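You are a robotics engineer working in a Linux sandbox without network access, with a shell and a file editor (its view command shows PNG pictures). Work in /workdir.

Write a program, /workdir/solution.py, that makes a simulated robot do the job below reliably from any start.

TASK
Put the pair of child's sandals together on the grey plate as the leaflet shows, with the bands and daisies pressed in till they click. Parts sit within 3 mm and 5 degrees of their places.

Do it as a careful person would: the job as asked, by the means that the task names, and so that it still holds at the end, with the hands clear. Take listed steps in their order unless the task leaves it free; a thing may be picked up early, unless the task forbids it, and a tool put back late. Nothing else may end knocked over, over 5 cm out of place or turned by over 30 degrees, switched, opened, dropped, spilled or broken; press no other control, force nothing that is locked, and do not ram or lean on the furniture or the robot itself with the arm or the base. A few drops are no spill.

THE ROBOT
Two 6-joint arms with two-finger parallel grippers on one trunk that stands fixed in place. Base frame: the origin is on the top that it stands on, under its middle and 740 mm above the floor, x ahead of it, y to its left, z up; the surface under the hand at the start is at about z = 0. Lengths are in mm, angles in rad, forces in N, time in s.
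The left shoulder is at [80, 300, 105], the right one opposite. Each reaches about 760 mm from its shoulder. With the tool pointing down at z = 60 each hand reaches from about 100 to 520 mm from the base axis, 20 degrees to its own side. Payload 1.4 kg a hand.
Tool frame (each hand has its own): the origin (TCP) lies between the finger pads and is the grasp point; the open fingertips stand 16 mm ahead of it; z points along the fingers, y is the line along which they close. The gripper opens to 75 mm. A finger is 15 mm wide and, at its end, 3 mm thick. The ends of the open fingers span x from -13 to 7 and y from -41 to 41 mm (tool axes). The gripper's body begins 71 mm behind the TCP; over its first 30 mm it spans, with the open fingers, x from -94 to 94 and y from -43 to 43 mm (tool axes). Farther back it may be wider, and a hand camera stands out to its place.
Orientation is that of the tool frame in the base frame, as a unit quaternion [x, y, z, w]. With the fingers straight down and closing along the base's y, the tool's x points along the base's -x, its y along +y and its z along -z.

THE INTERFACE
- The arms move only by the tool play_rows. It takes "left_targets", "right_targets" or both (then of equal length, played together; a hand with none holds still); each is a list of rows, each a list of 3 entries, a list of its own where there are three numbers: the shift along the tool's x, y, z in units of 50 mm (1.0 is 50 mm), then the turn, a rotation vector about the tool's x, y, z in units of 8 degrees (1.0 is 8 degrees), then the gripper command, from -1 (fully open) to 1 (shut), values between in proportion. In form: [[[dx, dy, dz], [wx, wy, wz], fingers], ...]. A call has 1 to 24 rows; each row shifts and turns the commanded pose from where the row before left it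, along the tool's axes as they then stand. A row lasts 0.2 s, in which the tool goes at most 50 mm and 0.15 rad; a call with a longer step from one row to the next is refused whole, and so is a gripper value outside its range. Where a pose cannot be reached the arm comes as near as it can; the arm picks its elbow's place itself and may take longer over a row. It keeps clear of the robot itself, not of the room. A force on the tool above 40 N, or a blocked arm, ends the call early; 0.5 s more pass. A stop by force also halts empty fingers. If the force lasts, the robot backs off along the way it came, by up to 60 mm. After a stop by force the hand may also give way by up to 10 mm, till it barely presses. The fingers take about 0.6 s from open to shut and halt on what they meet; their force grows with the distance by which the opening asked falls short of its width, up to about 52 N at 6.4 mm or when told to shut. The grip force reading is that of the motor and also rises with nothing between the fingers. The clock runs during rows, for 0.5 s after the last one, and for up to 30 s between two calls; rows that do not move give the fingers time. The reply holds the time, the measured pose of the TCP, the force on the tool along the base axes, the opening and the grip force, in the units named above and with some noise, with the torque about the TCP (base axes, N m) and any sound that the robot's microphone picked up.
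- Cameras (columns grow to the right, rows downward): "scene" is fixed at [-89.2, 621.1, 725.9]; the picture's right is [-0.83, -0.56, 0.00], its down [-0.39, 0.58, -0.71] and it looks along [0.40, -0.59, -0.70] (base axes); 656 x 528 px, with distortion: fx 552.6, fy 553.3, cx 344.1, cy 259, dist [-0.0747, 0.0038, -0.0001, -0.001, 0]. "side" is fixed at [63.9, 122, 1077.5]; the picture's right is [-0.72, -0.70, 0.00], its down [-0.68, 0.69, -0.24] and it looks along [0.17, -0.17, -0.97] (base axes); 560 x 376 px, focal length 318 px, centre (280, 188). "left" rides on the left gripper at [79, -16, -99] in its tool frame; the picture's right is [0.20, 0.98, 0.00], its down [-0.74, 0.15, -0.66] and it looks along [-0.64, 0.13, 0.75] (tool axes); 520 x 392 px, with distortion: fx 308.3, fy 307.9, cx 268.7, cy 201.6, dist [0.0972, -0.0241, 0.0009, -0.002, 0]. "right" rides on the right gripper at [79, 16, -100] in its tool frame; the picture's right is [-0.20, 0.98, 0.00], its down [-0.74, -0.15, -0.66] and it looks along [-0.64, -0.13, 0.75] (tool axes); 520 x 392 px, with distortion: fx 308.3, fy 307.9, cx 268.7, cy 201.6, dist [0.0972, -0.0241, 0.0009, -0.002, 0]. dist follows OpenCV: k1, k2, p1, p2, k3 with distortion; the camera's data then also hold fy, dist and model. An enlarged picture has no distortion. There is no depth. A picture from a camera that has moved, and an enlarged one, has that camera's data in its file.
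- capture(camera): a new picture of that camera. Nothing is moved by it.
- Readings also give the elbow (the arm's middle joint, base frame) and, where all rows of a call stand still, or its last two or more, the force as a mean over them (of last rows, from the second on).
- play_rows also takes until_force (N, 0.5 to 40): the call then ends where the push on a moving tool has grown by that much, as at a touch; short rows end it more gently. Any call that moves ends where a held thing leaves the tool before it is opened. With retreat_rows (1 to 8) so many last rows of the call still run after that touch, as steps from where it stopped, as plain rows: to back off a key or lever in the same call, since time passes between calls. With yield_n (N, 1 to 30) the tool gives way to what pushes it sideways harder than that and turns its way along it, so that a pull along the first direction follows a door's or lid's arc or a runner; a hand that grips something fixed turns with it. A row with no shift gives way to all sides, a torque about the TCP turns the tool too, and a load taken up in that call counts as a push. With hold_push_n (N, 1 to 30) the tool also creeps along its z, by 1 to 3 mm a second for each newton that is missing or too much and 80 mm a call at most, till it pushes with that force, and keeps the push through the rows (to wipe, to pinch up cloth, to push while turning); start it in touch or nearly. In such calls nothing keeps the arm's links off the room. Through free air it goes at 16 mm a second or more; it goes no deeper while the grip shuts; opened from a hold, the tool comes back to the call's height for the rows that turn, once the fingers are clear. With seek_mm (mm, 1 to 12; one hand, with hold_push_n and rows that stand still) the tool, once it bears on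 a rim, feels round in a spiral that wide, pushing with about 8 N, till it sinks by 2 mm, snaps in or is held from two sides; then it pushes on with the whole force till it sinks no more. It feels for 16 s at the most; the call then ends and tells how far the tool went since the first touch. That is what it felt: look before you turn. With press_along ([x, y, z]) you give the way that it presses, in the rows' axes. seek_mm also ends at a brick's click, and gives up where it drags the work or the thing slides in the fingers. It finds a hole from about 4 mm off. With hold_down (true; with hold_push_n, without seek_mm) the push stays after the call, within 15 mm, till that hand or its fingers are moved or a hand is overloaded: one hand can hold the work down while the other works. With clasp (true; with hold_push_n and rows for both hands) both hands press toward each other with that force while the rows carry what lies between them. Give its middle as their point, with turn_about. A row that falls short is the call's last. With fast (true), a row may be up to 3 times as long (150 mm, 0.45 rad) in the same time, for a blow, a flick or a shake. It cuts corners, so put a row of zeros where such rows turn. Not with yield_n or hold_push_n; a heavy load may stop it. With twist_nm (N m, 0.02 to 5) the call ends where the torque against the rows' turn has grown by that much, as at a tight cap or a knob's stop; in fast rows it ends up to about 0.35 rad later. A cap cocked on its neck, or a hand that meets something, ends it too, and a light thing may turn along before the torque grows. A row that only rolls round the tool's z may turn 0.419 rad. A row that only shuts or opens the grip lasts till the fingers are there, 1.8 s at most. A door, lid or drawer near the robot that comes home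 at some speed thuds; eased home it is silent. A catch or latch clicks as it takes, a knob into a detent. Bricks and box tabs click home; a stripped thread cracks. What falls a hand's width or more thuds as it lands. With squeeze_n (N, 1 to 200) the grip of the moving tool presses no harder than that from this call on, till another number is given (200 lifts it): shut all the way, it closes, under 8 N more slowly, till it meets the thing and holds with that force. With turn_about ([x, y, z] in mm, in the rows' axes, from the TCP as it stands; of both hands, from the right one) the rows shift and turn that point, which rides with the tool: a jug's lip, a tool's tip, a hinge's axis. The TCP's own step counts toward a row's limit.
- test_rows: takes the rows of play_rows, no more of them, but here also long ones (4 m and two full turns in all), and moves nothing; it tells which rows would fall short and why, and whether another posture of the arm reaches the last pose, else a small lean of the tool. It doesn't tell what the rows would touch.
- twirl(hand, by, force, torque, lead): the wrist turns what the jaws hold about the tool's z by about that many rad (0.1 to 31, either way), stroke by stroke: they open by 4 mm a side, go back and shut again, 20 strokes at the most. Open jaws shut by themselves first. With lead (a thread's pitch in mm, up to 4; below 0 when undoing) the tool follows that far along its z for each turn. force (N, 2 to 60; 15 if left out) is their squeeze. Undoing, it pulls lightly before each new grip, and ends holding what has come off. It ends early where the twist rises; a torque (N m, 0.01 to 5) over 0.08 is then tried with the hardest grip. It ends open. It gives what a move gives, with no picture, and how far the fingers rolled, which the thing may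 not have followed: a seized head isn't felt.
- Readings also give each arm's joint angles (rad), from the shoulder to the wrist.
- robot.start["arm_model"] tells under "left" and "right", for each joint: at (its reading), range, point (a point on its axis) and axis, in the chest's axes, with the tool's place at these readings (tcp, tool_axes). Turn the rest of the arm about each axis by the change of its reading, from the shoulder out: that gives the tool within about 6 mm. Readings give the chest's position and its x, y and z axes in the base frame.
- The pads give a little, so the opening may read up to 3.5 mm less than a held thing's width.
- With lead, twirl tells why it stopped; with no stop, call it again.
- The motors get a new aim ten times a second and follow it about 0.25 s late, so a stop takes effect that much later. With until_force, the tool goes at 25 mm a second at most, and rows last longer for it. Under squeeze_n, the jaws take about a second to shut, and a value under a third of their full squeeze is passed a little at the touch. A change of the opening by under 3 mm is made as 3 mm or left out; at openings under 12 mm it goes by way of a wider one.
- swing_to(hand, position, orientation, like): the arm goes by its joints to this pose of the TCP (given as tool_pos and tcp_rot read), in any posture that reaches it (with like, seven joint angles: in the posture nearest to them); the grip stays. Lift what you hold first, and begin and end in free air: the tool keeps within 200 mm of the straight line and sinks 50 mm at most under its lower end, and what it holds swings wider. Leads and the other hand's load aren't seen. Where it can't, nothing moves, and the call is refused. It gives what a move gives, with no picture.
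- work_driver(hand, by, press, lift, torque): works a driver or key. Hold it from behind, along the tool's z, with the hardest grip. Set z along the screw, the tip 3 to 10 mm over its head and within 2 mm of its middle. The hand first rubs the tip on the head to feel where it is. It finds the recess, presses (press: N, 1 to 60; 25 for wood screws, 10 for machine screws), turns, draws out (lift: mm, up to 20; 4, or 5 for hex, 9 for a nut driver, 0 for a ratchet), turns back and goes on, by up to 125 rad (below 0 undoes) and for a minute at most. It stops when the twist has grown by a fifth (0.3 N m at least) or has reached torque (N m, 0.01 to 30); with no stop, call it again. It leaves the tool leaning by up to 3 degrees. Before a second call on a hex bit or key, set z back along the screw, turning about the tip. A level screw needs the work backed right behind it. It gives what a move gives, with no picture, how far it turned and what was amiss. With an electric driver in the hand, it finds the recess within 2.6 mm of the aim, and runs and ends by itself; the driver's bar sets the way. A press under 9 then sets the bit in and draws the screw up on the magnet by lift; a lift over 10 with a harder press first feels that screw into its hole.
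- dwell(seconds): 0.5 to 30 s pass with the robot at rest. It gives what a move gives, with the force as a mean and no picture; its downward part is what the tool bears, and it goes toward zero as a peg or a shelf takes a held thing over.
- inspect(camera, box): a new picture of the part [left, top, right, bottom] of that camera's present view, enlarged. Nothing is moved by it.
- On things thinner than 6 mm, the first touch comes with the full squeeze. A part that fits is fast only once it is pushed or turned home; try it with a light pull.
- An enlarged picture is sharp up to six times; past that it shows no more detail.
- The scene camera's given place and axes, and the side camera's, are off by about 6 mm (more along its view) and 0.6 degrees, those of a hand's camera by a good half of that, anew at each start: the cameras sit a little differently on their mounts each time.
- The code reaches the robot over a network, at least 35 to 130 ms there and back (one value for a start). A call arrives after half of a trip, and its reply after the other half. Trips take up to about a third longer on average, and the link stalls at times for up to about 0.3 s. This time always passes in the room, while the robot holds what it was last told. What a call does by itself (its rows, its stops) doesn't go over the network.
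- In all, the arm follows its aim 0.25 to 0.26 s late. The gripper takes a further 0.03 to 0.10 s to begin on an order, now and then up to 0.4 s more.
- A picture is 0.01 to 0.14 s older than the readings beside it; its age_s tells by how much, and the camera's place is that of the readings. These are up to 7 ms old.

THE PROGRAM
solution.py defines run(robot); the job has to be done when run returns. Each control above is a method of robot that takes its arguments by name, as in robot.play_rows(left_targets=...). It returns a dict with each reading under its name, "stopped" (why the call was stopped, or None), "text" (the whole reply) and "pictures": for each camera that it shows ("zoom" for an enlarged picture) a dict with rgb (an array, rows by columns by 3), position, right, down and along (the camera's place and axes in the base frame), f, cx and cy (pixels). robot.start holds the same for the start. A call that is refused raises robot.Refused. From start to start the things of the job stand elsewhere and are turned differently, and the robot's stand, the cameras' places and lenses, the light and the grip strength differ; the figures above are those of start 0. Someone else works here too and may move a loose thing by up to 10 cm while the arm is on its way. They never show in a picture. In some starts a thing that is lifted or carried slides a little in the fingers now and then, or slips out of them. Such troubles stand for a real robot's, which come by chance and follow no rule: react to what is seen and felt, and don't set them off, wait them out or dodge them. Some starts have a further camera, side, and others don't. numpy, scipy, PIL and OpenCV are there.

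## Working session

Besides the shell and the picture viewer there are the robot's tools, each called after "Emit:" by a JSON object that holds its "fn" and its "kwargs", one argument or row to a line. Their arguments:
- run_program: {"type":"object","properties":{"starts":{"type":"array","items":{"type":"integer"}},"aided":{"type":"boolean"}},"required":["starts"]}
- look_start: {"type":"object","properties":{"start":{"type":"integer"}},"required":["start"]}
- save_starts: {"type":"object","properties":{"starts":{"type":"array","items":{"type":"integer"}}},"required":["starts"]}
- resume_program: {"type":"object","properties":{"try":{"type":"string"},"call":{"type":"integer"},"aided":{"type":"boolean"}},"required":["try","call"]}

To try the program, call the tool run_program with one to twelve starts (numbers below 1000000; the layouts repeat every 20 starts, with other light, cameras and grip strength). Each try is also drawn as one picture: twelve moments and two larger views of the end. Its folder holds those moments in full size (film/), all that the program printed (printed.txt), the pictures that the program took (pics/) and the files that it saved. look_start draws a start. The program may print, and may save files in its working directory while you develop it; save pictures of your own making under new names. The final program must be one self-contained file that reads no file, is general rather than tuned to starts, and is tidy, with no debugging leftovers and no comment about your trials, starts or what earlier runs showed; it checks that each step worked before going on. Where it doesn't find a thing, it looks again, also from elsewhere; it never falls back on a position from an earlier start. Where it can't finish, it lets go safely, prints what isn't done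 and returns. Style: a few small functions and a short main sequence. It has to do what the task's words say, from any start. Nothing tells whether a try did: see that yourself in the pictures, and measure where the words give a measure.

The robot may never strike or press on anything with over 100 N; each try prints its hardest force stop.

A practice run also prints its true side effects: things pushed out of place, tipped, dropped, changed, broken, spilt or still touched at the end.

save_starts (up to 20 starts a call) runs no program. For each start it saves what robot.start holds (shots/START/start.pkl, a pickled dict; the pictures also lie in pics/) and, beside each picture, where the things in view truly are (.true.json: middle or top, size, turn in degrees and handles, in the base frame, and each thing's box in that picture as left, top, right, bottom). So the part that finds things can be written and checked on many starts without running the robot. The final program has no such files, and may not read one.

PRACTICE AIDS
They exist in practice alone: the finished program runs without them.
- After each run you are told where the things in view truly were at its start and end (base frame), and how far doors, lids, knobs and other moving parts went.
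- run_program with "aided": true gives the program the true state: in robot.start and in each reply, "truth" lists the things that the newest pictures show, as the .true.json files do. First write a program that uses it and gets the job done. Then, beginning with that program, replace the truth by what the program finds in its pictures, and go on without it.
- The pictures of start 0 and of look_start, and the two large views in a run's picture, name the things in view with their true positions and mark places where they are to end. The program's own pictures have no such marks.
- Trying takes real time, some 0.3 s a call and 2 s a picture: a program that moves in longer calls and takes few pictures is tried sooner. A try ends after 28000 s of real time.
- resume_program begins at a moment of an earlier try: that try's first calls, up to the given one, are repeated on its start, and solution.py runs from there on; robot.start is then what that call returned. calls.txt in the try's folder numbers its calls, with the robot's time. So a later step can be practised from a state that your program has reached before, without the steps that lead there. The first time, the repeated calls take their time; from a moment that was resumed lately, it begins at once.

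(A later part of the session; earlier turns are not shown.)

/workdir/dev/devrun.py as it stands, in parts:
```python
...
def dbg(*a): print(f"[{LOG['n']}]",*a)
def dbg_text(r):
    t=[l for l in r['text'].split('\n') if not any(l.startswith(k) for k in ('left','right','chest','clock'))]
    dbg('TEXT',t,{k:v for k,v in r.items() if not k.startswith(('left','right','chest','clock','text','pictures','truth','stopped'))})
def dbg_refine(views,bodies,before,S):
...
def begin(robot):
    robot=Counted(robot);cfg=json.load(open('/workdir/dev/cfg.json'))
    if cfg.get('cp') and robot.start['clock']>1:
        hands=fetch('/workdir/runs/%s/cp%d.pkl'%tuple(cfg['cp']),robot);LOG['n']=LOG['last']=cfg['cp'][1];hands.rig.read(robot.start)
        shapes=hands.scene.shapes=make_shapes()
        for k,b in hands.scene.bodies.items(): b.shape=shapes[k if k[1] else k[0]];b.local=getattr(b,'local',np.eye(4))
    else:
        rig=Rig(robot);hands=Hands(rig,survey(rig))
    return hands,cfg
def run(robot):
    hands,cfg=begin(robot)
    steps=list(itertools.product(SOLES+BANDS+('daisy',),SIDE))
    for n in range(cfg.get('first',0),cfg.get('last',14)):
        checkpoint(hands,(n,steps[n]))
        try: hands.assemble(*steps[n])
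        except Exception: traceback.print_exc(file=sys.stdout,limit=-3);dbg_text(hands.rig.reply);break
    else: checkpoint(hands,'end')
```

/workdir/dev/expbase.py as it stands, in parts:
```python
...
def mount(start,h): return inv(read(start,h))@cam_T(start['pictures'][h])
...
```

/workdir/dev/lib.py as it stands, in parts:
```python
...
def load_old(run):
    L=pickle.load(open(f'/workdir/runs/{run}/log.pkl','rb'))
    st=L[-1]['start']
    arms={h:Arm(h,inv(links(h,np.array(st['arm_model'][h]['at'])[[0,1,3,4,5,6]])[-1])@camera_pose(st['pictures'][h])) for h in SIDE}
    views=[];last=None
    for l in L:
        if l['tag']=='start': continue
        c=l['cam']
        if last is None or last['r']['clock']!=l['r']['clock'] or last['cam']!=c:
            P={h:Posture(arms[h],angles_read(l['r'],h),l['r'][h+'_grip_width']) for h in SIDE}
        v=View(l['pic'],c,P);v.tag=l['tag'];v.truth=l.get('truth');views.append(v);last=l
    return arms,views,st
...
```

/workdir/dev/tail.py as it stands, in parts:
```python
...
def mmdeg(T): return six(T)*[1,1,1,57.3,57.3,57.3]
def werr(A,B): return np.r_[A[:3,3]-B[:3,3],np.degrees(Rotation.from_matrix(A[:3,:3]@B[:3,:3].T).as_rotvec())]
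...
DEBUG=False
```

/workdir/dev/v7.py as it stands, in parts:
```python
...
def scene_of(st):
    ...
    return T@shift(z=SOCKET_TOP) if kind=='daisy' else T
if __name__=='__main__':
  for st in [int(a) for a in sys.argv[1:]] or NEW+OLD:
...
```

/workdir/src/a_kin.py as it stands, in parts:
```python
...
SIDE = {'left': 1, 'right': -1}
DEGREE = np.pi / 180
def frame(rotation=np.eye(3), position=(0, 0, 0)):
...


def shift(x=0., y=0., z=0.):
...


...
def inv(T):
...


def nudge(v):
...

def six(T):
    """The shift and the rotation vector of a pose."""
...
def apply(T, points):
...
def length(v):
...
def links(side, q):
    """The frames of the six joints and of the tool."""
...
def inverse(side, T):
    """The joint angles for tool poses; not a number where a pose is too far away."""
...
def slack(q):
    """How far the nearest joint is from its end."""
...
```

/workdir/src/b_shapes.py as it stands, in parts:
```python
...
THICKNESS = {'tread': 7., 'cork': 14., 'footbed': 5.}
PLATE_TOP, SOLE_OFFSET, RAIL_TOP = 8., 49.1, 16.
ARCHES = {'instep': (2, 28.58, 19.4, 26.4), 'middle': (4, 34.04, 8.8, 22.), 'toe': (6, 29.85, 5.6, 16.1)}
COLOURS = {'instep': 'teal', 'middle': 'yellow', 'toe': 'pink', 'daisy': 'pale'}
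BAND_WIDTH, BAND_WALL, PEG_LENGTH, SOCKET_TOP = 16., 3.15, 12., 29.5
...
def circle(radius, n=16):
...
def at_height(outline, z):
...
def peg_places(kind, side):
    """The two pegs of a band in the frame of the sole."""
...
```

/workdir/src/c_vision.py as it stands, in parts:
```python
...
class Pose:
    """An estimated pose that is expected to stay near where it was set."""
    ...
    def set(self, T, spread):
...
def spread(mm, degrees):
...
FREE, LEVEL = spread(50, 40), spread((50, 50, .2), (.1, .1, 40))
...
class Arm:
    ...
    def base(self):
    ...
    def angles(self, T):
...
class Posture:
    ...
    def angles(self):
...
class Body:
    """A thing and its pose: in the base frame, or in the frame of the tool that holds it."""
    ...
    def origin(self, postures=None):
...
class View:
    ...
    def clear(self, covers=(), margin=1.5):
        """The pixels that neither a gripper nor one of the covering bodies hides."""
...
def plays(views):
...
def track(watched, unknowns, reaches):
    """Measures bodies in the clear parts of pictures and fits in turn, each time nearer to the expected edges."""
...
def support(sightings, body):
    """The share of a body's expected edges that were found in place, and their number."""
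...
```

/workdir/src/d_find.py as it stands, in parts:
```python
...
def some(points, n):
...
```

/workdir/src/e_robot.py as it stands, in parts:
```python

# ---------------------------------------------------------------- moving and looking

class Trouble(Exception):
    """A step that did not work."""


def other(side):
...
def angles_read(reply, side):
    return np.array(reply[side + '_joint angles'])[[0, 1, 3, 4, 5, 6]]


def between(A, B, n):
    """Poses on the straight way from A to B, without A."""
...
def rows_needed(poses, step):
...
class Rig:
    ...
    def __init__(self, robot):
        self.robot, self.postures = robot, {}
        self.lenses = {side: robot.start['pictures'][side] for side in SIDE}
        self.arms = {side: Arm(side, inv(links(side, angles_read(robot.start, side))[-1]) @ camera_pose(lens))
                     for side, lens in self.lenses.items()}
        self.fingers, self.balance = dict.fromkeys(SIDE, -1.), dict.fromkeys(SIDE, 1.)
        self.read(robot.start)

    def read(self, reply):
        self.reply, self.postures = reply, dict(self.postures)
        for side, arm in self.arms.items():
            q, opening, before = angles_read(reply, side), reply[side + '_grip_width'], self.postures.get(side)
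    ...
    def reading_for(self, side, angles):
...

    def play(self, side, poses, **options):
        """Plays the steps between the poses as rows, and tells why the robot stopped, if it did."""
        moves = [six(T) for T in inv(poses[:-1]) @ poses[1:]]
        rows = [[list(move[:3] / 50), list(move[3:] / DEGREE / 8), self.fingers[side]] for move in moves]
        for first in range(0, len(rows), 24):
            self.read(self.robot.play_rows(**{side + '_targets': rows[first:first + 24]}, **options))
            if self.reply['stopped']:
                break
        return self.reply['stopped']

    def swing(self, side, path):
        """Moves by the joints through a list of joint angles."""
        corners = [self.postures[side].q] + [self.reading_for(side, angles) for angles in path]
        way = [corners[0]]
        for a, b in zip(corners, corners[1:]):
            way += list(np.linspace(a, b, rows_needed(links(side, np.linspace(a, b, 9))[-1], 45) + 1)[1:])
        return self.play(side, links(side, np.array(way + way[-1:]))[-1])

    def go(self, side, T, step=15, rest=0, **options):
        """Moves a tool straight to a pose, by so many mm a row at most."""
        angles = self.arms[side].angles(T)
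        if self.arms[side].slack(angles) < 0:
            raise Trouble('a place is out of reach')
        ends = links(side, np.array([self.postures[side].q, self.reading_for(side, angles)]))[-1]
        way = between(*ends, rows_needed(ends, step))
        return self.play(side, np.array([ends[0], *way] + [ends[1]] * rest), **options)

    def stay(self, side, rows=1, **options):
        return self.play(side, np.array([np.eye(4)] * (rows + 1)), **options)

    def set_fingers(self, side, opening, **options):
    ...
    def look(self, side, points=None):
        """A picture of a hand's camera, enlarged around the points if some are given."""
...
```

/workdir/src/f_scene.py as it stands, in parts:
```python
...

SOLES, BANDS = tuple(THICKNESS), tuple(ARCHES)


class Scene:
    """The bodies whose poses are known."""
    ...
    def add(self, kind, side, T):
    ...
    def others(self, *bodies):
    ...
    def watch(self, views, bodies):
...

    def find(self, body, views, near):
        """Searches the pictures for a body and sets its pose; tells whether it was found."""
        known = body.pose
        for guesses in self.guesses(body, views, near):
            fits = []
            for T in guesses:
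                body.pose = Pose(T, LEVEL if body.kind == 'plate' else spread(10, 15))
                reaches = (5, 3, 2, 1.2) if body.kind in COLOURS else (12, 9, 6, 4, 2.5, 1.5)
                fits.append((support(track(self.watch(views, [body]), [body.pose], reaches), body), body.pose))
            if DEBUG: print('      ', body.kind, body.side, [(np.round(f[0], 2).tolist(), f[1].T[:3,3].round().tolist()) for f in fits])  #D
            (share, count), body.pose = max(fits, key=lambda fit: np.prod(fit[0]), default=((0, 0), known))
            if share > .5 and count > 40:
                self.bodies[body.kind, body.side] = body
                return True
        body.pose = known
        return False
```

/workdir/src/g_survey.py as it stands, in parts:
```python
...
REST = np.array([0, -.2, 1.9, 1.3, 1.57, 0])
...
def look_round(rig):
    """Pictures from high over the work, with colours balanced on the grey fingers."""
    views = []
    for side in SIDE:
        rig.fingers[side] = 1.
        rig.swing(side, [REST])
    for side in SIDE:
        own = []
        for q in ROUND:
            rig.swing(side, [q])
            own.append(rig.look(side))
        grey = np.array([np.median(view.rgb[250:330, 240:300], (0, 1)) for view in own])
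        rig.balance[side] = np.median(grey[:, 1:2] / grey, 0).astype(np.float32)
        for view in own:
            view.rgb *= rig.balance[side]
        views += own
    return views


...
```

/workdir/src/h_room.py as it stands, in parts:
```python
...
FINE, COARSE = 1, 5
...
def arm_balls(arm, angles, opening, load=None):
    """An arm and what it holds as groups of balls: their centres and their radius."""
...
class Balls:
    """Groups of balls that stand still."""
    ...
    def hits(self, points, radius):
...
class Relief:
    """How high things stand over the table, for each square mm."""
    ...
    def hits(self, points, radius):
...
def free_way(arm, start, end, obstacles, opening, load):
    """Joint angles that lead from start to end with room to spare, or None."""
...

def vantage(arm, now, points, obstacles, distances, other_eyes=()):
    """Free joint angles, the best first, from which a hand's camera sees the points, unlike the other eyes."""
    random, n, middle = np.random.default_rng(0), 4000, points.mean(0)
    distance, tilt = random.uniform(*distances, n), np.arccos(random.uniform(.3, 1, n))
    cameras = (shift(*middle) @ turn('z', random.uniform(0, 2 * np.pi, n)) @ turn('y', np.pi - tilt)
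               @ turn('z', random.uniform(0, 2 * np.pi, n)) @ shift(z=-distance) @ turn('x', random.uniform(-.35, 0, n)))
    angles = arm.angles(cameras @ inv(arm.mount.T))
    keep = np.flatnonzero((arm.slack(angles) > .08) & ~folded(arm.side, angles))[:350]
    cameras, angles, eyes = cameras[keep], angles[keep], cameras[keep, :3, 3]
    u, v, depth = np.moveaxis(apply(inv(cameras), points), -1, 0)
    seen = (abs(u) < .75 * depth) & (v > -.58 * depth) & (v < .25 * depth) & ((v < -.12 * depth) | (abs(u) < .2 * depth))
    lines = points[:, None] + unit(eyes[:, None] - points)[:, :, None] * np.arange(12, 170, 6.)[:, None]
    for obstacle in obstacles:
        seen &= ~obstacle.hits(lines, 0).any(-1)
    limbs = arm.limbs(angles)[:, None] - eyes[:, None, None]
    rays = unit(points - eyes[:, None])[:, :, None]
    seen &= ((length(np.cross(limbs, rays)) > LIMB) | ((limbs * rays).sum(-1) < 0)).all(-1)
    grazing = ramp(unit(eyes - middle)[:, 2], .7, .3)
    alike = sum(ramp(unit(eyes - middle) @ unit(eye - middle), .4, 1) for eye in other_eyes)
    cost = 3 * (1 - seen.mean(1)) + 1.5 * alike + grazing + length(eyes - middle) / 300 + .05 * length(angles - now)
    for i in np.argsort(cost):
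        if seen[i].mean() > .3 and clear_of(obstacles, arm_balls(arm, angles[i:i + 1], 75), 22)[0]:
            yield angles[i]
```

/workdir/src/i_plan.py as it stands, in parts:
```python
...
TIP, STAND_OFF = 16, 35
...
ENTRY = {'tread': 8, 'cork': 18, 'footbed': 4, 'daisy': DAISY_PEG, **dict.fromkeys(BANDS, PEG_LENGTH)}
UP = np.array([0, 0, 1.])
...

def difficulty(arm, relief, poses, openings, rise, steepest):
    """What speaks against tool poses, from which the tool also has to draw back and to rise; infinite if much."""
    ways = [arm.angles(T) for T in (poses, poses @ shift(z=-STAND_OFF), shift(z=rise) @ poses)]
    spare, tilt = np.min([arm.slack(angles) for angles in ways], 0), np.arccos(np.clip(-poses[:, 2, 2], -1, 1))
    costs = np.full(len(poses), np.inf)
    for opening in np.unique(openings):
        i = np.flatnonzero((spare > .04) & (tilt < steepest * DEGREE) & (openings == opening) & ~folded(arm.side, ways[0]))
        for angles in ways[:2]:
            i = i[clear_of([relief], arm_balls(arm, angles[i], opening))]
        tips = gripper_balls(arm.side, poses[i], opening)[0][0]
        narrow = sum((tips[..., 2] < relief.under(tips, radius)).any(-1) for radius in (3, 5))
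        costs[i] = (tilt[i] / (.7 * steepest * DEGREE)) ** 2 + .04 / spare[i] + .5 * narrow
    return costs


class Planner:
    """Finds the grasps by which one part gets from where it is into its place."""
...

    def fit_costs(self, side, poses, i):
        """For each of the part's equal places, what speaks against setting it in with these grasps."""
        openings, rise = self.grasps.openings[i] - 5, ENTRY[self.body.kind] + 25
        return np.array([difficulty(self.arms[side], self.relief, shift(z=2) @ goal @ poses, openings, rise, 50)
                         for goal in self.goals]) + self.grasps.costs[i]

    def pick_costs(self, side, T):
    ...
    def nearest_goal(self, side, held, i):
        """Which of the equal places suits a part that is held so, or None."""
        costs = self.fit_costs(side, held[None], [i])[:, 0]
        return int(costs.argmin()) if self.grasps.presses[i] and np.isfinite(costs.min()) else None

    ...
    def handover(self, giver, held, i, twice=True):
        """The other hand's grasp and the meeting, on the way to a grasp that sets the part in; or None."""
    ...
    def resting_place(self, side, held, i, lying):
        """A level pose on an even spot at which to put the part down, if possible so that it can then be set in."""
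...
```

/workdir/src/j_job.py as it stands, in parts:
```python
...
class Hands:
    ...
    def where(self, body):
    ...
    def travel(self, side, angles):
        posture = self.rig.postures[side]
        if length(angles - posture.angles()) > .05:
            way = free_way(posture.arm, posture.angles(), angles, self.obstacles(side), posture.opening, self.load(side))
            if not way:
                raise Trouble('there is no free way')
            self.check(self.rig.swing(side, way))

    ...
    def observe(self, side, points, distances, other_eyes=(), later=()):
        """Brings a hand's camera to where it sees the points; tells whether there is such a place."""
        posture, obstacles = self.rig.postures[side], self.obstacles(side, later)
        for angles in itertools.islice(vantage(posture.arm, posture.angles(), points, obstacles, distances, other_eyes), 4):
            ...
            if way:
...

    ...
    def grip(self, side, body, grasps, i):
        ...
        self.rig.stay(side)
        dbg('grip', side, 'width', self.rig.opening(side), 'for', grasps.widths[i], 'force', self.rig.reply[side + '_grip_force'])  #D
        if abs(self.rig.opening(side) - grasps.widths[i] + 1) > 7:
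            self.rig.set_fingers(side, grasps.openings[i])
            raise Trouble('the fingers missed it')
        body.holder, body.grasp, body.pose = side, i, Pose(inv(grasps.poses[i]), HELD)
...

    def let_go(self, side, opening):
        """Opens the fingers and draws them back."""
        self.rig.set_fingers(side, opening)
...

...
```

```bash
cd /workdir && python - <<'E'
def sub(p,*pairs):
    s=open(p).read()
    for a,b in zip(pairs[::2],pairs[1::2]):
        assert a in s,(p,a)
        s=s.replace(a,b)
    open(p,'w').write(s)
open('/workdir/sub.py','w').write('''def sub(p,*pairs):
    p='/workdir/'+p;s=open(p).read()
    for a,b in zip(pairs[::2],pairs[1::2]):
        assert a in s,(p,a)
        s=s.replace(a,b)
    open(p,'w').write(s)
''')
sub('src/e_robot.py',
'''class Trouble(Exception):''','''DEAD_BAND = np.array([1, 4, 2, 7, 8.5, 7.5]) / 1000


class Trouble(Exception):''',
'''# ---------------------------------------------------------------- moving and looking

''','''# ---------------------------------------------------------------- moving and looking

''',
'''        self.read(robot.start)

    def read(self, reply):
        self.reply, self.postures = reply, dict(self.postures)
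''','''        self.lag, self.clicks = dict.fromkeys(SIDE, np.zeros(6)), 0
        self.read(robot.start)

    def read(self, reply):
        self.reply, self.postures = reply, dict(self.postures)
        self.clicks += any(sound in str(reply.get('heard')) for sound in ('snap', 'click'))
''',
'''    def play(self, side, poses, **options):
        """Plays the steps between the poses as rows, and tells why the robot stopped, if it did."""
''','''    def commanded(self, side):
        return angles_read(self.reply, side) + self.lag[side]

    def play(self, side, poses, **options):
        """Plays rows from the commanded pose through the poses, and tells why the robot stopped, if it did."""
        poses = np.array([links(side, self.commanded(side))[-1], *poses])
''',
'''                break
        return self.reply['stopped']
''','''                break
        lag = 0. if self.reply['stopped'] else inverse(side, poses[-1]) - angles_read(self.reply, side)
        self.lag[side] = np.clip(np.nan_to_num(lag), -DEAD_BAND - .002, DEAD_BAND + .002)
        return self.reply['stopped']
''',
'''        corners = [self.postures[side].q] + [self.reading_for(side, angles) for angles in path]
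        way = [corners[0]]
''','''        corners, way = [self.commanded(side)] + [self.reading_for(side, angles) for angles in path], []
''',
'''        ends = links(side, np.array([self.postures[side].q, self.reading_for(side, angles)]))[-1]
        way = between(*ends, rows_needed(ends, step))
        return self.play(side, np.array([ends[0], *way] + [ends[1]] * rest), **options)

    def stay(self, side, rows=1, **options):
        return self.play(side, np.array([np.eye(4)] * (rows + 1)), **options)
''','''        now, aim = angles_read(self.reply, side), self.reading_for(side, angles)
        lead = np.where(abs(aim - now) > .0015, DEAD_BAND * np.sign(aim - now), self.lag[side])
        ends = links(side, np.array([now, aim]) + lead)[-1]
        return self.play(side, [ends[0], *between(*ends, rows_needed(ends, step))], **options)

    def stay(self, side, **options):
        return self.play(side, [links(side, self.commanded(side))[-1]], **options)
''',
'''def go(self, side, T, step=15, rest=0, **options):
        """Moves a tool straight to a pose, by so many mm a row at most."""''',
'''def go(self, side, T, step=15, **options):
        """Moves a tool straight to a pose, by so many mm a row at most; each joint is led by its friction's dead band."""''')

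sub('src/f_scene.py',
'''    def find(self, body, views, near):
        """Searches the pictures for a body and sets its pose; tells whether it was found."""
        known = body.pose
        for guesses in self.guesses(body, views, near):
            fits = []
            for T in guesses:
                body.pose = Pose(T, LEVEL if body.kind == 'plate' else spread(10, 15))
                reaches = (5, 3, 2, 1.2) if body.kind in COLOURS else (12, 9, 6, 4, 2.5, 1.5)
                fits.append((support(track(self.watch(views, [body]), [body.pose], reaches), body), body.pose))
            if DEBUG: print('      ', body.kind, body.side, [(np.round(f[0], 2).tolist(), f[1].T[:3,3].round().tolist()) for f in fits])  #D
            (share, count), body.pose = max(fits, key=lambda fit: np.prod(fit[0]), default=((0, 0), known))
            if share > .5 and count > 40:
                self.bodies[body.kind, body.side] = body
                return True
        body.pose = known
        return False
''','''    def best_fit(self, body, views, guesses):
        """Fits a body from each guess in turn; returns the best fit's share and number of agreeing edges, and its pose."""
        known, fits = body.pose, []
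        for T in guesses:
            body.pose = Pose(T, LEVEL if body.kind == 'plate' else spread(10, 15))
            reaches = (5, 3, 2, 1.2) if body.kind in COLOURS else (12, 9, 6, 4, 2.5, 1.5)
            fits.append((*support(track(self.watch(views, [body]), [body.pose], reaches), body), body.pose.T))
        body.pose = known
        if DEBUG: print('      ', body.kind, body.side, [(np.round(f[:2], 2).tolist(), f[2][:3,3].round().tolist()) for f in fits])  #D
        return max(fits, key=lambda fit: fit[0] * fit[1], default=(0, 0, known.T))

    def find(self, body, views):
        """Searches the pictures for a body, first near where it was, and sets its pose; tells whether it was found."""
        for guesses in self.guesses(body, views, body.pose.T[:3, 3]):
            share, count, T = self.best_fit(body, views, guesses)
            if share > .5 and count > 40:
                body.pose.set(T, FREE)
                return True
        return False
''')
sub('src/g_survey.py',
'''    for side in SIDE:
        scene.add('board', side, scene.bodies['cork', side].pose.T)
    for kind, side in itertools.product(('tread',) + BANDS + ('daisy',), SIDE):
        near = scene.bodies['board', side].pose.T @ shift(170)
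        scene.find(Body(kind, side, shapes[kind, side], near), views, near[:3, 3])
''','''    for (kind, across), side in itertools.product((('footbed', -100), ('cork', 0)), SIDE):
        if (kind, side) in scene.bodies:
            scene.add('board', side, scene.bodies[kind, side].pose.T @ shift(y=SIDE[side] * across))
    for kind, side in itertools.product(ORDER, SIDE):
        if (kind, side) not in scene.bodies:
            scene.find(scene.add(kind, side, scene.bodies['board', side].pose.T @ shift(170, 0, UNSEEN)), views)
''')
sub('src/f_scene.py','''SOLES, BANDS = tuple(THICKNESS), tuple(ARCHES)
''','''SOLES, BANDS = tuple(THICKNESS), tuple(ARCHES)
ORDER = (*SOLES, *BANDS, 'daisy')
UNSEEN = -1000
''')
sub('src/i_plan.py',
'''def difficulty(arm, relief, poses, openings, rise, steepest):''','''def difficulty(arm, relief, poses, openings, rise, steepest, reserve=.06):''',
'(spare > .04)','(spare > reserve)',
'''    def fit_costs(self, side, poses, i):
        """For each of the part's equal places, what speaks against setting it in with these grasps."""
        openings, rise = self.grasps.openings[i] - 5, ENTRY[self.body.kind] + 25
        return np.array([difficulty(self.arms[side], self.relief, shift(z=2) @ goal @ poses, openings, rise, 50)
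                         for goal in self.goals]) + self.grasps.costs[i]
''','''    def fit_costs(self, side, poses, i, raised=2, steepest=46, reserve=.08):
        """For each of the part's equal places, what speaks against setting it in with these grasps."""
        limits = self.grasps.openings[i] - 5, ENTRY[self.body.kind] + 25, steepest, reserve
        return np.array([difficulty(self.arms[side], self.relief, shift(z=raised) @ goal @ poses, *limits)
                         for goal in self.goals]) + self.grasps.costs[i]
''',
"costs = self.fit_costs(side, held[None], [i])[:, 0]","costs = self.fit_costs(side, held[None], [i], 4, 58, .03)[:, 0]")
sub('src/h_room.py',
'def vantage(arm, now, points, obstacles, distances, other_eyes=()):','def vantage(arm, now, points, obstacles, screens, distances, other_eyes=()):',
'''    for obstacle in obstacles:
        seen &= ~obstacle.hits(lines, 0).any(-1)''','''    for screen in screens:
        seen &= ~screen.hits(lines, 0).any(-1)''',
'sees the points, unlike the other eyes','sees the points past the screens, unlike other eyes')
E
cat > src/j_hands.py <<'E'


# ---------------------------------------------------------------- moves and looks that mind the whole table

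PARKED = np.array([-.5, -.3, 1.9, 1.4, 1.57, 0])
STEADY, LYING, HELD = spread((3, 3, .8), (.3, .3, 1.5)), spread(4, 4), spread(2.5, 3)
AROUND = np.vstack([np.eye(3), -np.eye(3)])
SLIPS = [nudge(slip) for slip in np.vstack([np.eye(6), -np.eye(6), 2 * np.eye(6)[4], -2 * np.eye(6)[4]]) * spread(7, 14)]


class Hands:
    """The two hands, with what they hold and what they have to keep clear of."""

    def __init__(self, rig, scene):
        self.rig, self.scene = rig, scene

    def load(self, side):
        return next((body for body in self.scene.others() if body.holder == side), None)

    def pose_of(self, body):
        return body.origin(self.rig.postures)

    def eye(self, side):
        return (self.rig.tool(side) @ self.rig.arms[side].mount.T)[:3, 3]

    def arm_at(self, side, T, load=None):
        return Balls(arm_balls(self.rig.arms[side], self.rig.arms[side].angles(T), self.rig.opening(side), load))

    def obstacles(self, side):
        away = other(side)
        return [Relief(self.scene.others()), self.arm_at(away, self.rig.tool(away), self.load(away))]

    def go(self, side, T, step=15):
        stopped = self.rig.go(side, T, step)
        if stopped:
            raise Trouble(stopped)

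    def try_travel(self, side, angles, obstacles):
        """Moves an arm to joint angles if there is a free way; tells whether there was one."""
        posture = self.rig.postures[side]
        way = free_way(posture.arm, posture.angles(), angles, obstacles, posture.opening, self.load(side))
        stopped = way and self.rig.swing(side, way)
        dbg_way(side, way)  #D
        if stopped:
            raise Trouble(stopped)
        return bool(way)

    def travel(self, side, angles):
        if length(angles - self.rig.postures[side].angles()) > .06 and not self.try_travel(side, angles, self.obstacles(side)):
            self.go(side, shift(z=25) @ self.rig.tool(side))
            if not self.try_travel(side, angles, self.obstacles(side)):
                raise Trouble('there is no free way')

    def bring(self, side, T):
        self.travel(side, self.rig.arms[side].angles(T))

    def observe(self, side, points, distances, other_eyes, screens=(), avoided=()):
        """Brings a hand's camera to where it sees the points; tells whether there is such a place."""
        posture, obstacles = self.rig.postures[side], self.obstacles(side)
        if posture.opening < 70:
            self.rig.set_fingers(side, 75)
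        places = vantage(posture.arm, posture.angles(), points, [*obstacles, *screens, *avoided],
                         [obstacles[0], *screens], distances, other_eyes)
        return any(self.try_travel(side, angles, obstacles) for angles in itertools.islice(places, 4))

    def pictures(self, sides, body, margin):
        points = apply(self.pose_of(body), some(body.shape.cloud, 100))
        self.rig.stay(sides[0])
        return [self.rig.look(side, (points[:, None] + margin * AROUND).reshape(-1, 3)) for side in sides]

    def refine(self, views, body, beneath, sure):
        """Fits a body and the work beneath it to pictures; returns the share and the number of its edges that agree."""
        unknowns = [one.pose for one in [body, *beneath[:1]]]
        for pose, certainty in zip(unknowns, (sure, STEADY)):
            pose.set(pose.T, certainty)
        before = [one.origin(views[0].postures) for one in [body, *beneath]]  #D
        sightings = track(self.scene.watch(views, [body, *beneath]), unknowns + plays(views), (6, 4, 2.5, 1.5, 1))
        dbg_refine(views, [body, *beneath], before, sightings)  #D
        return support(sightings, body)

    def look_at(self, body, sides, beneath=(), sure=HELD):
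        """Corrects a body's pose from new pictures, also where it has slid a little."""
        views, expected = self.pictures(sides, body, 25 if beneath else 12), body.pose.T
        share, count = self.refine(views, body, beneath, sure)
        if share < .7:
            pivot = inv(expected) @ shift(z=10) if body.holder else shift(*body.shape.centre)
            *agreement, T = self.scene.best_fit(body, views, expected @ pivot @ SLIPS @ inv(pivot))
            if np.prod(agreement) > 1.25 * share * count:
                body.pose.T = T
                share, count = self.refine(views, body, beneath, sure)
        if share < .45 or count < 20:
            body.pose.T = expected
            raise Trouble('it is not where it should be')

    def let_go(self, side, opening):
        """Opens the fingers and draws them back."""
        body = self.load(side)
        if body:
            body.pose, body.holder, body.local = Pose(self.pose_of(body), HELD), None, np.eye(4)
        self.rig.set_fingers(side, opening)
        self.rig.go(side, self.rig.tool(side) @ shift(z=-STAND_OFF))

    def take(self, side, body, grasps, i, cameras):
        """Comes to a grasp in stages, with a look before each, and shuts the fingers."""
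        rig, width = self.rig, grasps.widths[i]
        self.look_at(body, cameras, sure=LYING)
        rig.go(side, self.pose_of(body) @ grasps.poses[i] @ shift(z=-16), 6, until_force=12)
        self.look_at(body, cameras)
        rig.go(side, self.pose_of(body) @ grasps.poses[i], 5, until_force=12)
        dbg('closed in', werr(rig.tool(side), self.pose_of(body) @ grasps.poses[i]), rig.reply['stopped'])  #D
        rig.set_fingers(side, 0, squeeze_n=12 if body.kind in SOLES else 30)
        rig.stay(side)
        dbg('grip', side, 'width', rig.opening(side), 'for', width, 'force', rig.reply[side + '_grip_force'])  #D
        if not self.feels(side, width):
            self.let_go(side, grasps.openings[i])
            raise Trouble('the fingers missed it')
        body.holder, body.grasp, body.pose = side, i, Pose(inv(grasps.poses[i]), HELD)
        if body.kind == 'tread':
            squash = np.clip(rig.opening(side) / (width + 1), .85, 1)
            body.local = grasps.poses[i] @ np.diag([1, squash, 1, 1]) @ body.pose.T

    def feels(self, side, width):
        return max(width - 12, .4 * width) < self.rig.opening(side) < width + 8

    def park(self, *sides):
        for side in sides:
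            self.travel(side, PARKED)

    def search(self, body):
        """Looks for a body around where it was, and then all over the table."""
        place, views, eyes = np.r_[body.pose.T[:2, 3], 20], [], []
        unknown = Balls([(place + at_height(circle(60, 8), 0), 60)])
        for side in sorted(SIDE, key=lambda side: -SIDE[side] * place[1]):
            self.park(other(side))
            for _ in range(3):
                if self.observe(side, place + at_height(circle(100), 20), (250, 350), eyes, avoided=[unknown]):
                    self.rig.stay(side)
                    views.append(self.rig.look(side))
                    eyes.append(self.eye(side))
            if views and self.scene.find(body, views):
                return
        self.park(*SIDE)
        if not self.scene.find(body, look_round(self.rig)):
            raise Trouble('it is nowhere to be seen')
E
rm src/j_job.py; cat > src/k_job.py <<'E'


# ---------------------------------------------------------------- the steps of the job

BASES = {'tread': 'plate', 'cork': 'tread', 'footbed': 'cork', 'daisy': 'toe', **dict.fromkeys(BANDS, 'footbed')}


class Part:
    """One part on its way into its place."""

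    def __init__(self, hands, kind, side):
        self.hands, self.rig, self.scene = hands, hands.rig, hands.scene
        self.body, self.plate = self.scene.bodies[kind, side], self.scene.bodies['plate', None]
        self.base = self.scene.bodies.get((BASES[kind], side), self.plate)
        self.clicked, self.shunned, self.plan, self.turned = False, [], None, np.eye(4)

    def goal(self):
        kind, side = self.body.kind, self.body.side
        across = peg_places(kind, side).mean(0) if kind in BANDS else (0, SIDE[side] * SOLE_OFFSET * (kind == 'tread'))
        return self.base.where() @ shift(*across, {**THICKNESS, 'toe': SOCKET_TOP, 'plate': 0}[self.base.kind])

    def beneath(self):
        """The bodies of the work by which the part's place is seen."""
        if self.body.kind in SOLES:
            return [self.plate] + [self.base] * (self.base is not self.plate)
        return [one for one in self.scene.others(self.body)
                if one.pose is self.plate.pose and one.side == self.body.side and one.kind not in SOLES[:2]]

    def miss(self):
        """How far the part is beside its place at the most, and how far above it."""
        corners = self.body.shape.corners
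        off = apply(inv(self.goal() @ self.turned) @ self.hands.pose_of(self.body), corners) - corners
        return length(off[:, :2]).max(), off[:, 2].mean()

    def is_home(self):
        beside, above = self.miss()
        return self.clicked or (self.body.kind in SOLES and beside < (2.6 if self.base is self.plate else 4) and abs(above) < 2)

    def hinders(self, part):
        """How much of another part, or of its place, lies under this one."""
        points = apply(np.array([part.body.pose.T, part.goal()]), part.body.shape.cloud)
        return Relief([self.body]).hits(points, FINE).mean()

    def pick(self):
        hands, body, grasps = self.hands, self.body, self.plan.grasps
        side, i = self.plan.pick(self.shunned)
        dbg('pick', body.kind, body.side, side, grasps.places[i], grasps.widths[i], 'tilt', np.degrees(np.arccos(-(body.pose.T @ grasps.poses[i])[2, 2])).round(), 'at', mmdeg(body.pose.T).round())  #D
        self.shunned.append((side, i))
        hands.park(other(side))
        self.rig.set_fingers(side, grasps.openings[i])
        hands.bring(side, body.pose.T @ grasps.poses[i] @ shift(z=-STAND_OFF))
        hands.take(side, body, grasps, i, [side])
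        hands.go(side, shift(z=30) @ self.rig.tool(side), 8)
        hands.look_at(body, [side], sure=spread(4, 8))

    def hand_over(self, j, meeting):
        hands, body, grasps = self.hands, self.body, self.plan.grasps
        giver, taker, opening = body.holder, other(body.holder), grasps.openings[body.grasp]
        dbg('hand over', grasps.places[j], grasps.widths[j], mmdeg(meeting).round())  #D
        hands.park(taker)
        hands.bring(giver, meeting @ inv(body.pose.T))
        self.rig.set_fingers(taker, grasps.openings[j])
        hands.bring(taker, hands.pose_of(body) @ grasps.poses[j] @ shift(z=-STAND_OFF))
        hands.take(taker, body, grasps, j, [giver, taker])
        hands.let_go(giver, opening)
        hands.look_at(body, [giver, taker], sure=spread(4, 8))

    def put_down(self):
        hands, body, side = self.hands, self.body, self.body.holder
        lying = np.eye(4) if body.kind in SOLES else frame(hands.pose_of(body)[:3, :3])
        tool = self.plan.resting_place(side, inv(body.pose.T), body.grasp, lying) @ inv(body.pose.T)
        dbg('put down', mmdeg(tool @ body.pose.T).round())  #D
        hands.park(other(side))
        hands.bring(side, shift(z=35) @ tool)
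        self.rig.go(side, shift(z=-5) @ tool, 3, until_force=8)
        hands.let_go(side, self.plan.grasps.openings[body.grasp])

    def tool_at(self, height):
        return self.goal() @ self.turned @ shift(z=height) @ inv(self.body.pose.T)

    def hover(self):
        """Brings the part over its place and the other hand's camera beside it; returns the cameras that see it."""
        hands, body, side, entry = self.hands, self.body, self.body.holder, ENTRY[self.body.kind]
        hands.park(other(side))
        hands.bring(side, self.tool_at(entry + 24))
        points = apply(self.goal() @ self.turned @ shift(z=entry), some(body.shape.cloud, 60))
        low, *later = [hands.arm_at(side, T) for T in (self.tool_at(entry), self.tool_at(0), self.tool_at(0) @ shift(z=-STAND_OFF))]
        distances = np.array([100, 170]) + 1.2 * body.shape.radius
        return [side] + [other(side)] * hands.observe(other(side), points, distances, [hands.eye(side)], [low], later)

    def lower(self, cameras):
        """Lines the part up in stages and lowers it till it touches; tells whether it went in."""
        hands, body, side, entry = self.hands, self.body, self.body.holder, ENTRY[self.body.kind]
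        for stage, height in enumerate((11, 4, 3.5, 3, 3)):
            hands.look_at(body, cameras, self.beneath())
            dbg_miss(self)  #D
            if stage > 1 and self.miss()[0] < 1.2:
                break
            hands.go(side, self.tool_at(entry + height), 5)
        clicks = self.rig.clicks
        self.rig.go(side, self.tool_at(-8), 2.5, until_force=11)
        dbg('in', self.rig.reply['stopped'] and self.rig.reply['stopped'][:17], self.rig.reply.get('heard'))  #D
        dbg_miss(self)  #D
        self.clicked = body.kind not in SOLES and self.rig.clicks > clicks
        if not self.clicked:
            hands.look_at(body, cameras, self.beneath())
        dbg_miss(self)  #D
        return self.clicked or self.miss()[1] < 3

    def press(self):
        """Pushes the part down, each time harder, till it clicks."""
        for force in (20, 27, 32):
            clicks = self.rig.clicks
            if not self.clicked:
                self.rig.go(self.body.holder, self.tool_at(-26), 1.5, until_force=force)
                self.clicked = self.rig.clicks > clicks
                dbg('press', force, self.rig.reply['stopped'] and self.rig.reply['stopped'][:17], self.rig.reply.get('heard'))  #D
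        return self.clicked

    def set_in(self):
        hands, body, side = self.hands, self.body, self.body.holder
        cameras = self.hover()
        for leeway in (1.5, 1.5, 2, 2.6):
            if self.lower(cameras) and (self.press() if body.kind not in SOLES else body.kind != 'tread' or self.miss()[0] < leeway):
                hands.let_go(side, self.plan.grasps.openings[body.grasp] - 5)
                hands.look_at(body, cameras, self.beneath())
                dbg_miss(self)  #D
                return
            hands.go(side, shift(z=ENTRY[body.kind] + 16 - self.miss()[1]) @ self.rig.tool(side), 5)
        self.put_down()

    def advance(self):
        """Takes the next step that the part's state calls for."""
        body = self.body
        self.plan = Planner(self.rig, body, self.goal(), Relief(self.scene.others(body)))
        if not body.holder:
            return self.pick()
        hold = body.holder, inv(body.pose.T), body.grasp
        k = self.plan.nearest_goal(*hold)
        if k is not None:
            self.turned = inv(self.plan.goals[0]) @ self.plan.goals[k]
            return self.set_in()
        step = body.kind not in SOLES and self.plan.handover(*hold)
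        return self.hand_over(*step) if step else self.put_down()

    def regain(self):
        """Finds out where the part is after a step has failed."""
        hands, body, side = self.hands, self.body, self.body.holder
        if side and hands.feels(side, self.plan.grasps.widths[body.grasp]):
            return self.find_in_hand()
        if side:
            hands.let_go(side, 40)
            body.pose.T[2, 3] = UNSEEN
        hands.search(body)

    def find_in_hand(self):
        hands, body, side = self.hands, self.body, self.body.holder
        hands.park(other(side))
        hands.go(side, shift(z=np.clip(140 - self.rig.tool(side)[2, 3], 0, 40)) @ self.rig.tool(side))
        place = apply(self.rig.tool(side), (0, 0, 15))
        seen = hands.observe(other(side), place + 25 * AROUND, (150, 250), [hands.eye(side)], [hands.arm_at(side, self.rig.tool(side))])
        cameras = [side] + [other(side)] * seen
        try:
            hands.look_at(body, cameras, sure=spread(6, 12))
        except Trouble:
            self.put_down()
            hands.search(body)

    def assemble(self):
        """Works on the part till it is home; returns the last trouble if that is not reached."""
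        trouble = None
        for _ in range(24):
            try:
                if trouble:
                    self.regain()
                    trouble = None
                elif self.body.holder or not self.is_home():
                    self.advance()
                if self.clicked or not (self.body.holder or trouble) and self.is_home():
                    return self.join()
            except (Trouble, self.rig.robot.Refused) as error:
                trouble = error
                dbg('TROUBLE', error, self.rig.reply.get('heard'))  #D
                if self.clicked:
                    return self.join()
        return trouble or 'it would not go in'

    def join(self):
        """From now on the part moves with the plate."""
        goal = self.goal() @ self.turned
        off = six(inv(goal) @ self.hands.pose_of(self.body))
        off *= (1, 1, 0, 0, 0, 1) if self.body.kind in SOLES else 1
        self.body.local = inv(self.plate.pose.T) @ goal @ nudge(np.clip(off, -spread(2.5, 3), spread(2.5, 3))) @ inv(self.turned)
        self.body.pose, self.body.holder = self.plate.pose, None
E
python - <<'E'
from sub import sub
sub('dev/devrun.py',
"def dbg_text(r):","""def dbg_miss(p): dbg('   miss',mmdeg(inv(p.goal()@p.turned)@p.hands.pose_of(p.body)).round(1),round(p.miss()[0],1))
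def dbg_way(side,way):
    if not way or len(way)>1: dbg('way',side,way and len(way))
def dbg_text(r):""",
"""        try: hands.assemble(*steps[n])
        except Exception: traceback.print_exc(file=sys.stdout,limit=-3);dbg_text(hands.rig.reply);break
""","""        try: r=Part(hands,*steps[n]).assemble()
        except Exception: traceback.print_exc(file=sys.stdout,limit=-3);dbg_text(hands.rig.reply);break
        if r: print('GAVE UP',r);break
""",
"hands.rig.read(robot.start)","hands.rig.__dict__.setdefault('lag',dict.fromkeys(SIDE,np.zeros(6)));hands.rig.__dict__.setdefault('clicks',0);hands.rig.read(robot.start)")
E
cat > dev/fake.py <<'E'
from v7 import *
import traceback
for _f in ['/workdir/dev/devrun.py']: pass
import lib
NOTES=[]
class Fake:
    Refused=type('Refused',(Exception,),{})
    def __init__(s,rig): s.T={h:links(h,REST)[-1] for h in SIDE};s.w={h:75. for h in SIDE};s.clock=0;s.hold={}
    def reply(s):
        r=dict(stopped=None,clock=s.clock)
        for h in SIDE: r[h+'_joint angles']=np.insert(inverse(h,s.T[h]),2,0);r[h+'_grip_width']=s.w[h];r[h+'_grip_force']=0
        return r
    def play_rows(s,until_force=None,squeeze_n=None,**k):
        (h,rows),=k.items();h=h[:-8];assert len(rows)<=24
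        for d,w,f in rows:
            assert length(np.array(d))<=1 and length(np.array(w))*8*DEGREE<=.15
            s.T[h]=s.T[h]@nudge(np.r_[np.array(d)*50,np.array(w)*8*DEGREE]);s.w[h]=max((1-f)*37.5,s.hold.get(h,0));s.clock+=.2
            if slack(inverse(h,s.T[h]))<-.0: NOTES.append('LIMIT')
        s.clock+=.5
        return s.reply()
nop=lambda *a,**k:None
lib.dbg=lib.dbg_miss=nop
lib.dbg_way=lambda side,way:NOTES.append('noway') if not way else None
def look_at(self,body,sides,beneath=(),sure=None):
    if len(beneath) and len(sides)<2 and NOTES[-1]!='1cam': NOTES.append('1cam')
Hands.look_at=look_at
_take=Hands.take
def take(self,side,body,grasps,i,cameras):
    self.rig.robot.hold[side]=grasps.widths[i];NOTES.append(side[0].upper()+('p' if grasps.widths[i]<5 else '')+'%d'%np.degrees(np.arccos(-self.rig.tool(side)[2,2])));_take(self,side,body,grasps,i,cameras)
    body.pose.T=nudge(rng.normal(0,1,6)*spread(1,2))@body.pose.T
Hands.take=take
def lower(self,cameras):
    side=self.body.holder;self.hands.look_at(self.body,cameras,self.beneath())
    self.rig.go(side,self.tool_at(0));self.rig.go(side,self.tool_at(0));self.clicked=self.body.kind not in SOLES;NOTES.append('>%d'%np.degrees(np.arccos(-self.rig.tool(side)[2,2])));return True
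Part.lower=lower
_pd=Part.put_down
def put_down(self): NOTES.append('DOWN');_pd(self);self.body.pose.T=shift(z=5)@self.body.pose.T
Part.put_down=put_down
rng=np.random.default_rng(0)
if __name__=='__main__':
  for st in [int(a) for a in sys.argv[1:]] or NEW+OLD:
    rig,sc,views=scene_of(st);del views;t0=time.time()
    for b in sc.bodies.values(): b.local=np.eye(4)
    rig.robot=Fake(rig);rig.lag=dict.fromkeys(SIDE,np.zeros(6));rig.clicks=0;rig.fingers=dict.fromkeys(SIDE,-1.);rig.read(rig.robot.reply())
    hands=Hands(rig,sc);NOTES.clear()
    for kind in ORDER:
        a,b=[Part(hands,kind,s) for s in SIDE]
        for p in (a,b)[::1 if a.hinders(b)>=b.hinders(a) else -1]:
            NOTES.append('| '+kind[:2]+p.body.side[0])
            try:
                for _ in range(8):
                    p.advance()
                    if not p.body.holder and p.is_home(): break
                else: NOTES.append('STUCK')
            except Trouble as e:
                NOTES.append(str(e).upper())
                for h in SIDE: rig.robot.T[h]=links(h,PARKED)[-1]
                rig.read(rig.robot.reply());p.body.holder=None;p.body.pose.T=p.goal();p.turned=np.eye(4)
            p.join()
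    print(st,round(time.time()-t0),round(rig.robot.clock),' '.join(NOTES),flush=True)
E
cd dev; time python fake.py 0
```

```text
0 16 403 | trl L2 >1 | trr R0 >2 | col L0 >1 | cor R0 >3 | fol L0 >1 | for R0 >1 | inl Lp14 R86 1cam >17 1cam | inr Rp3 L79 >42 | mil L15 1cam >15 1cam | mir R0 1cam >4 1cam | tol Lp29 R78 1cam >13 1cam | tor Rp10 L71 >39 | dal L16 1cam >15 1cam | dar R2 1cam >2 1cam
real	0m17.532s
user	0m16.610s
sys	0m0.972s
```

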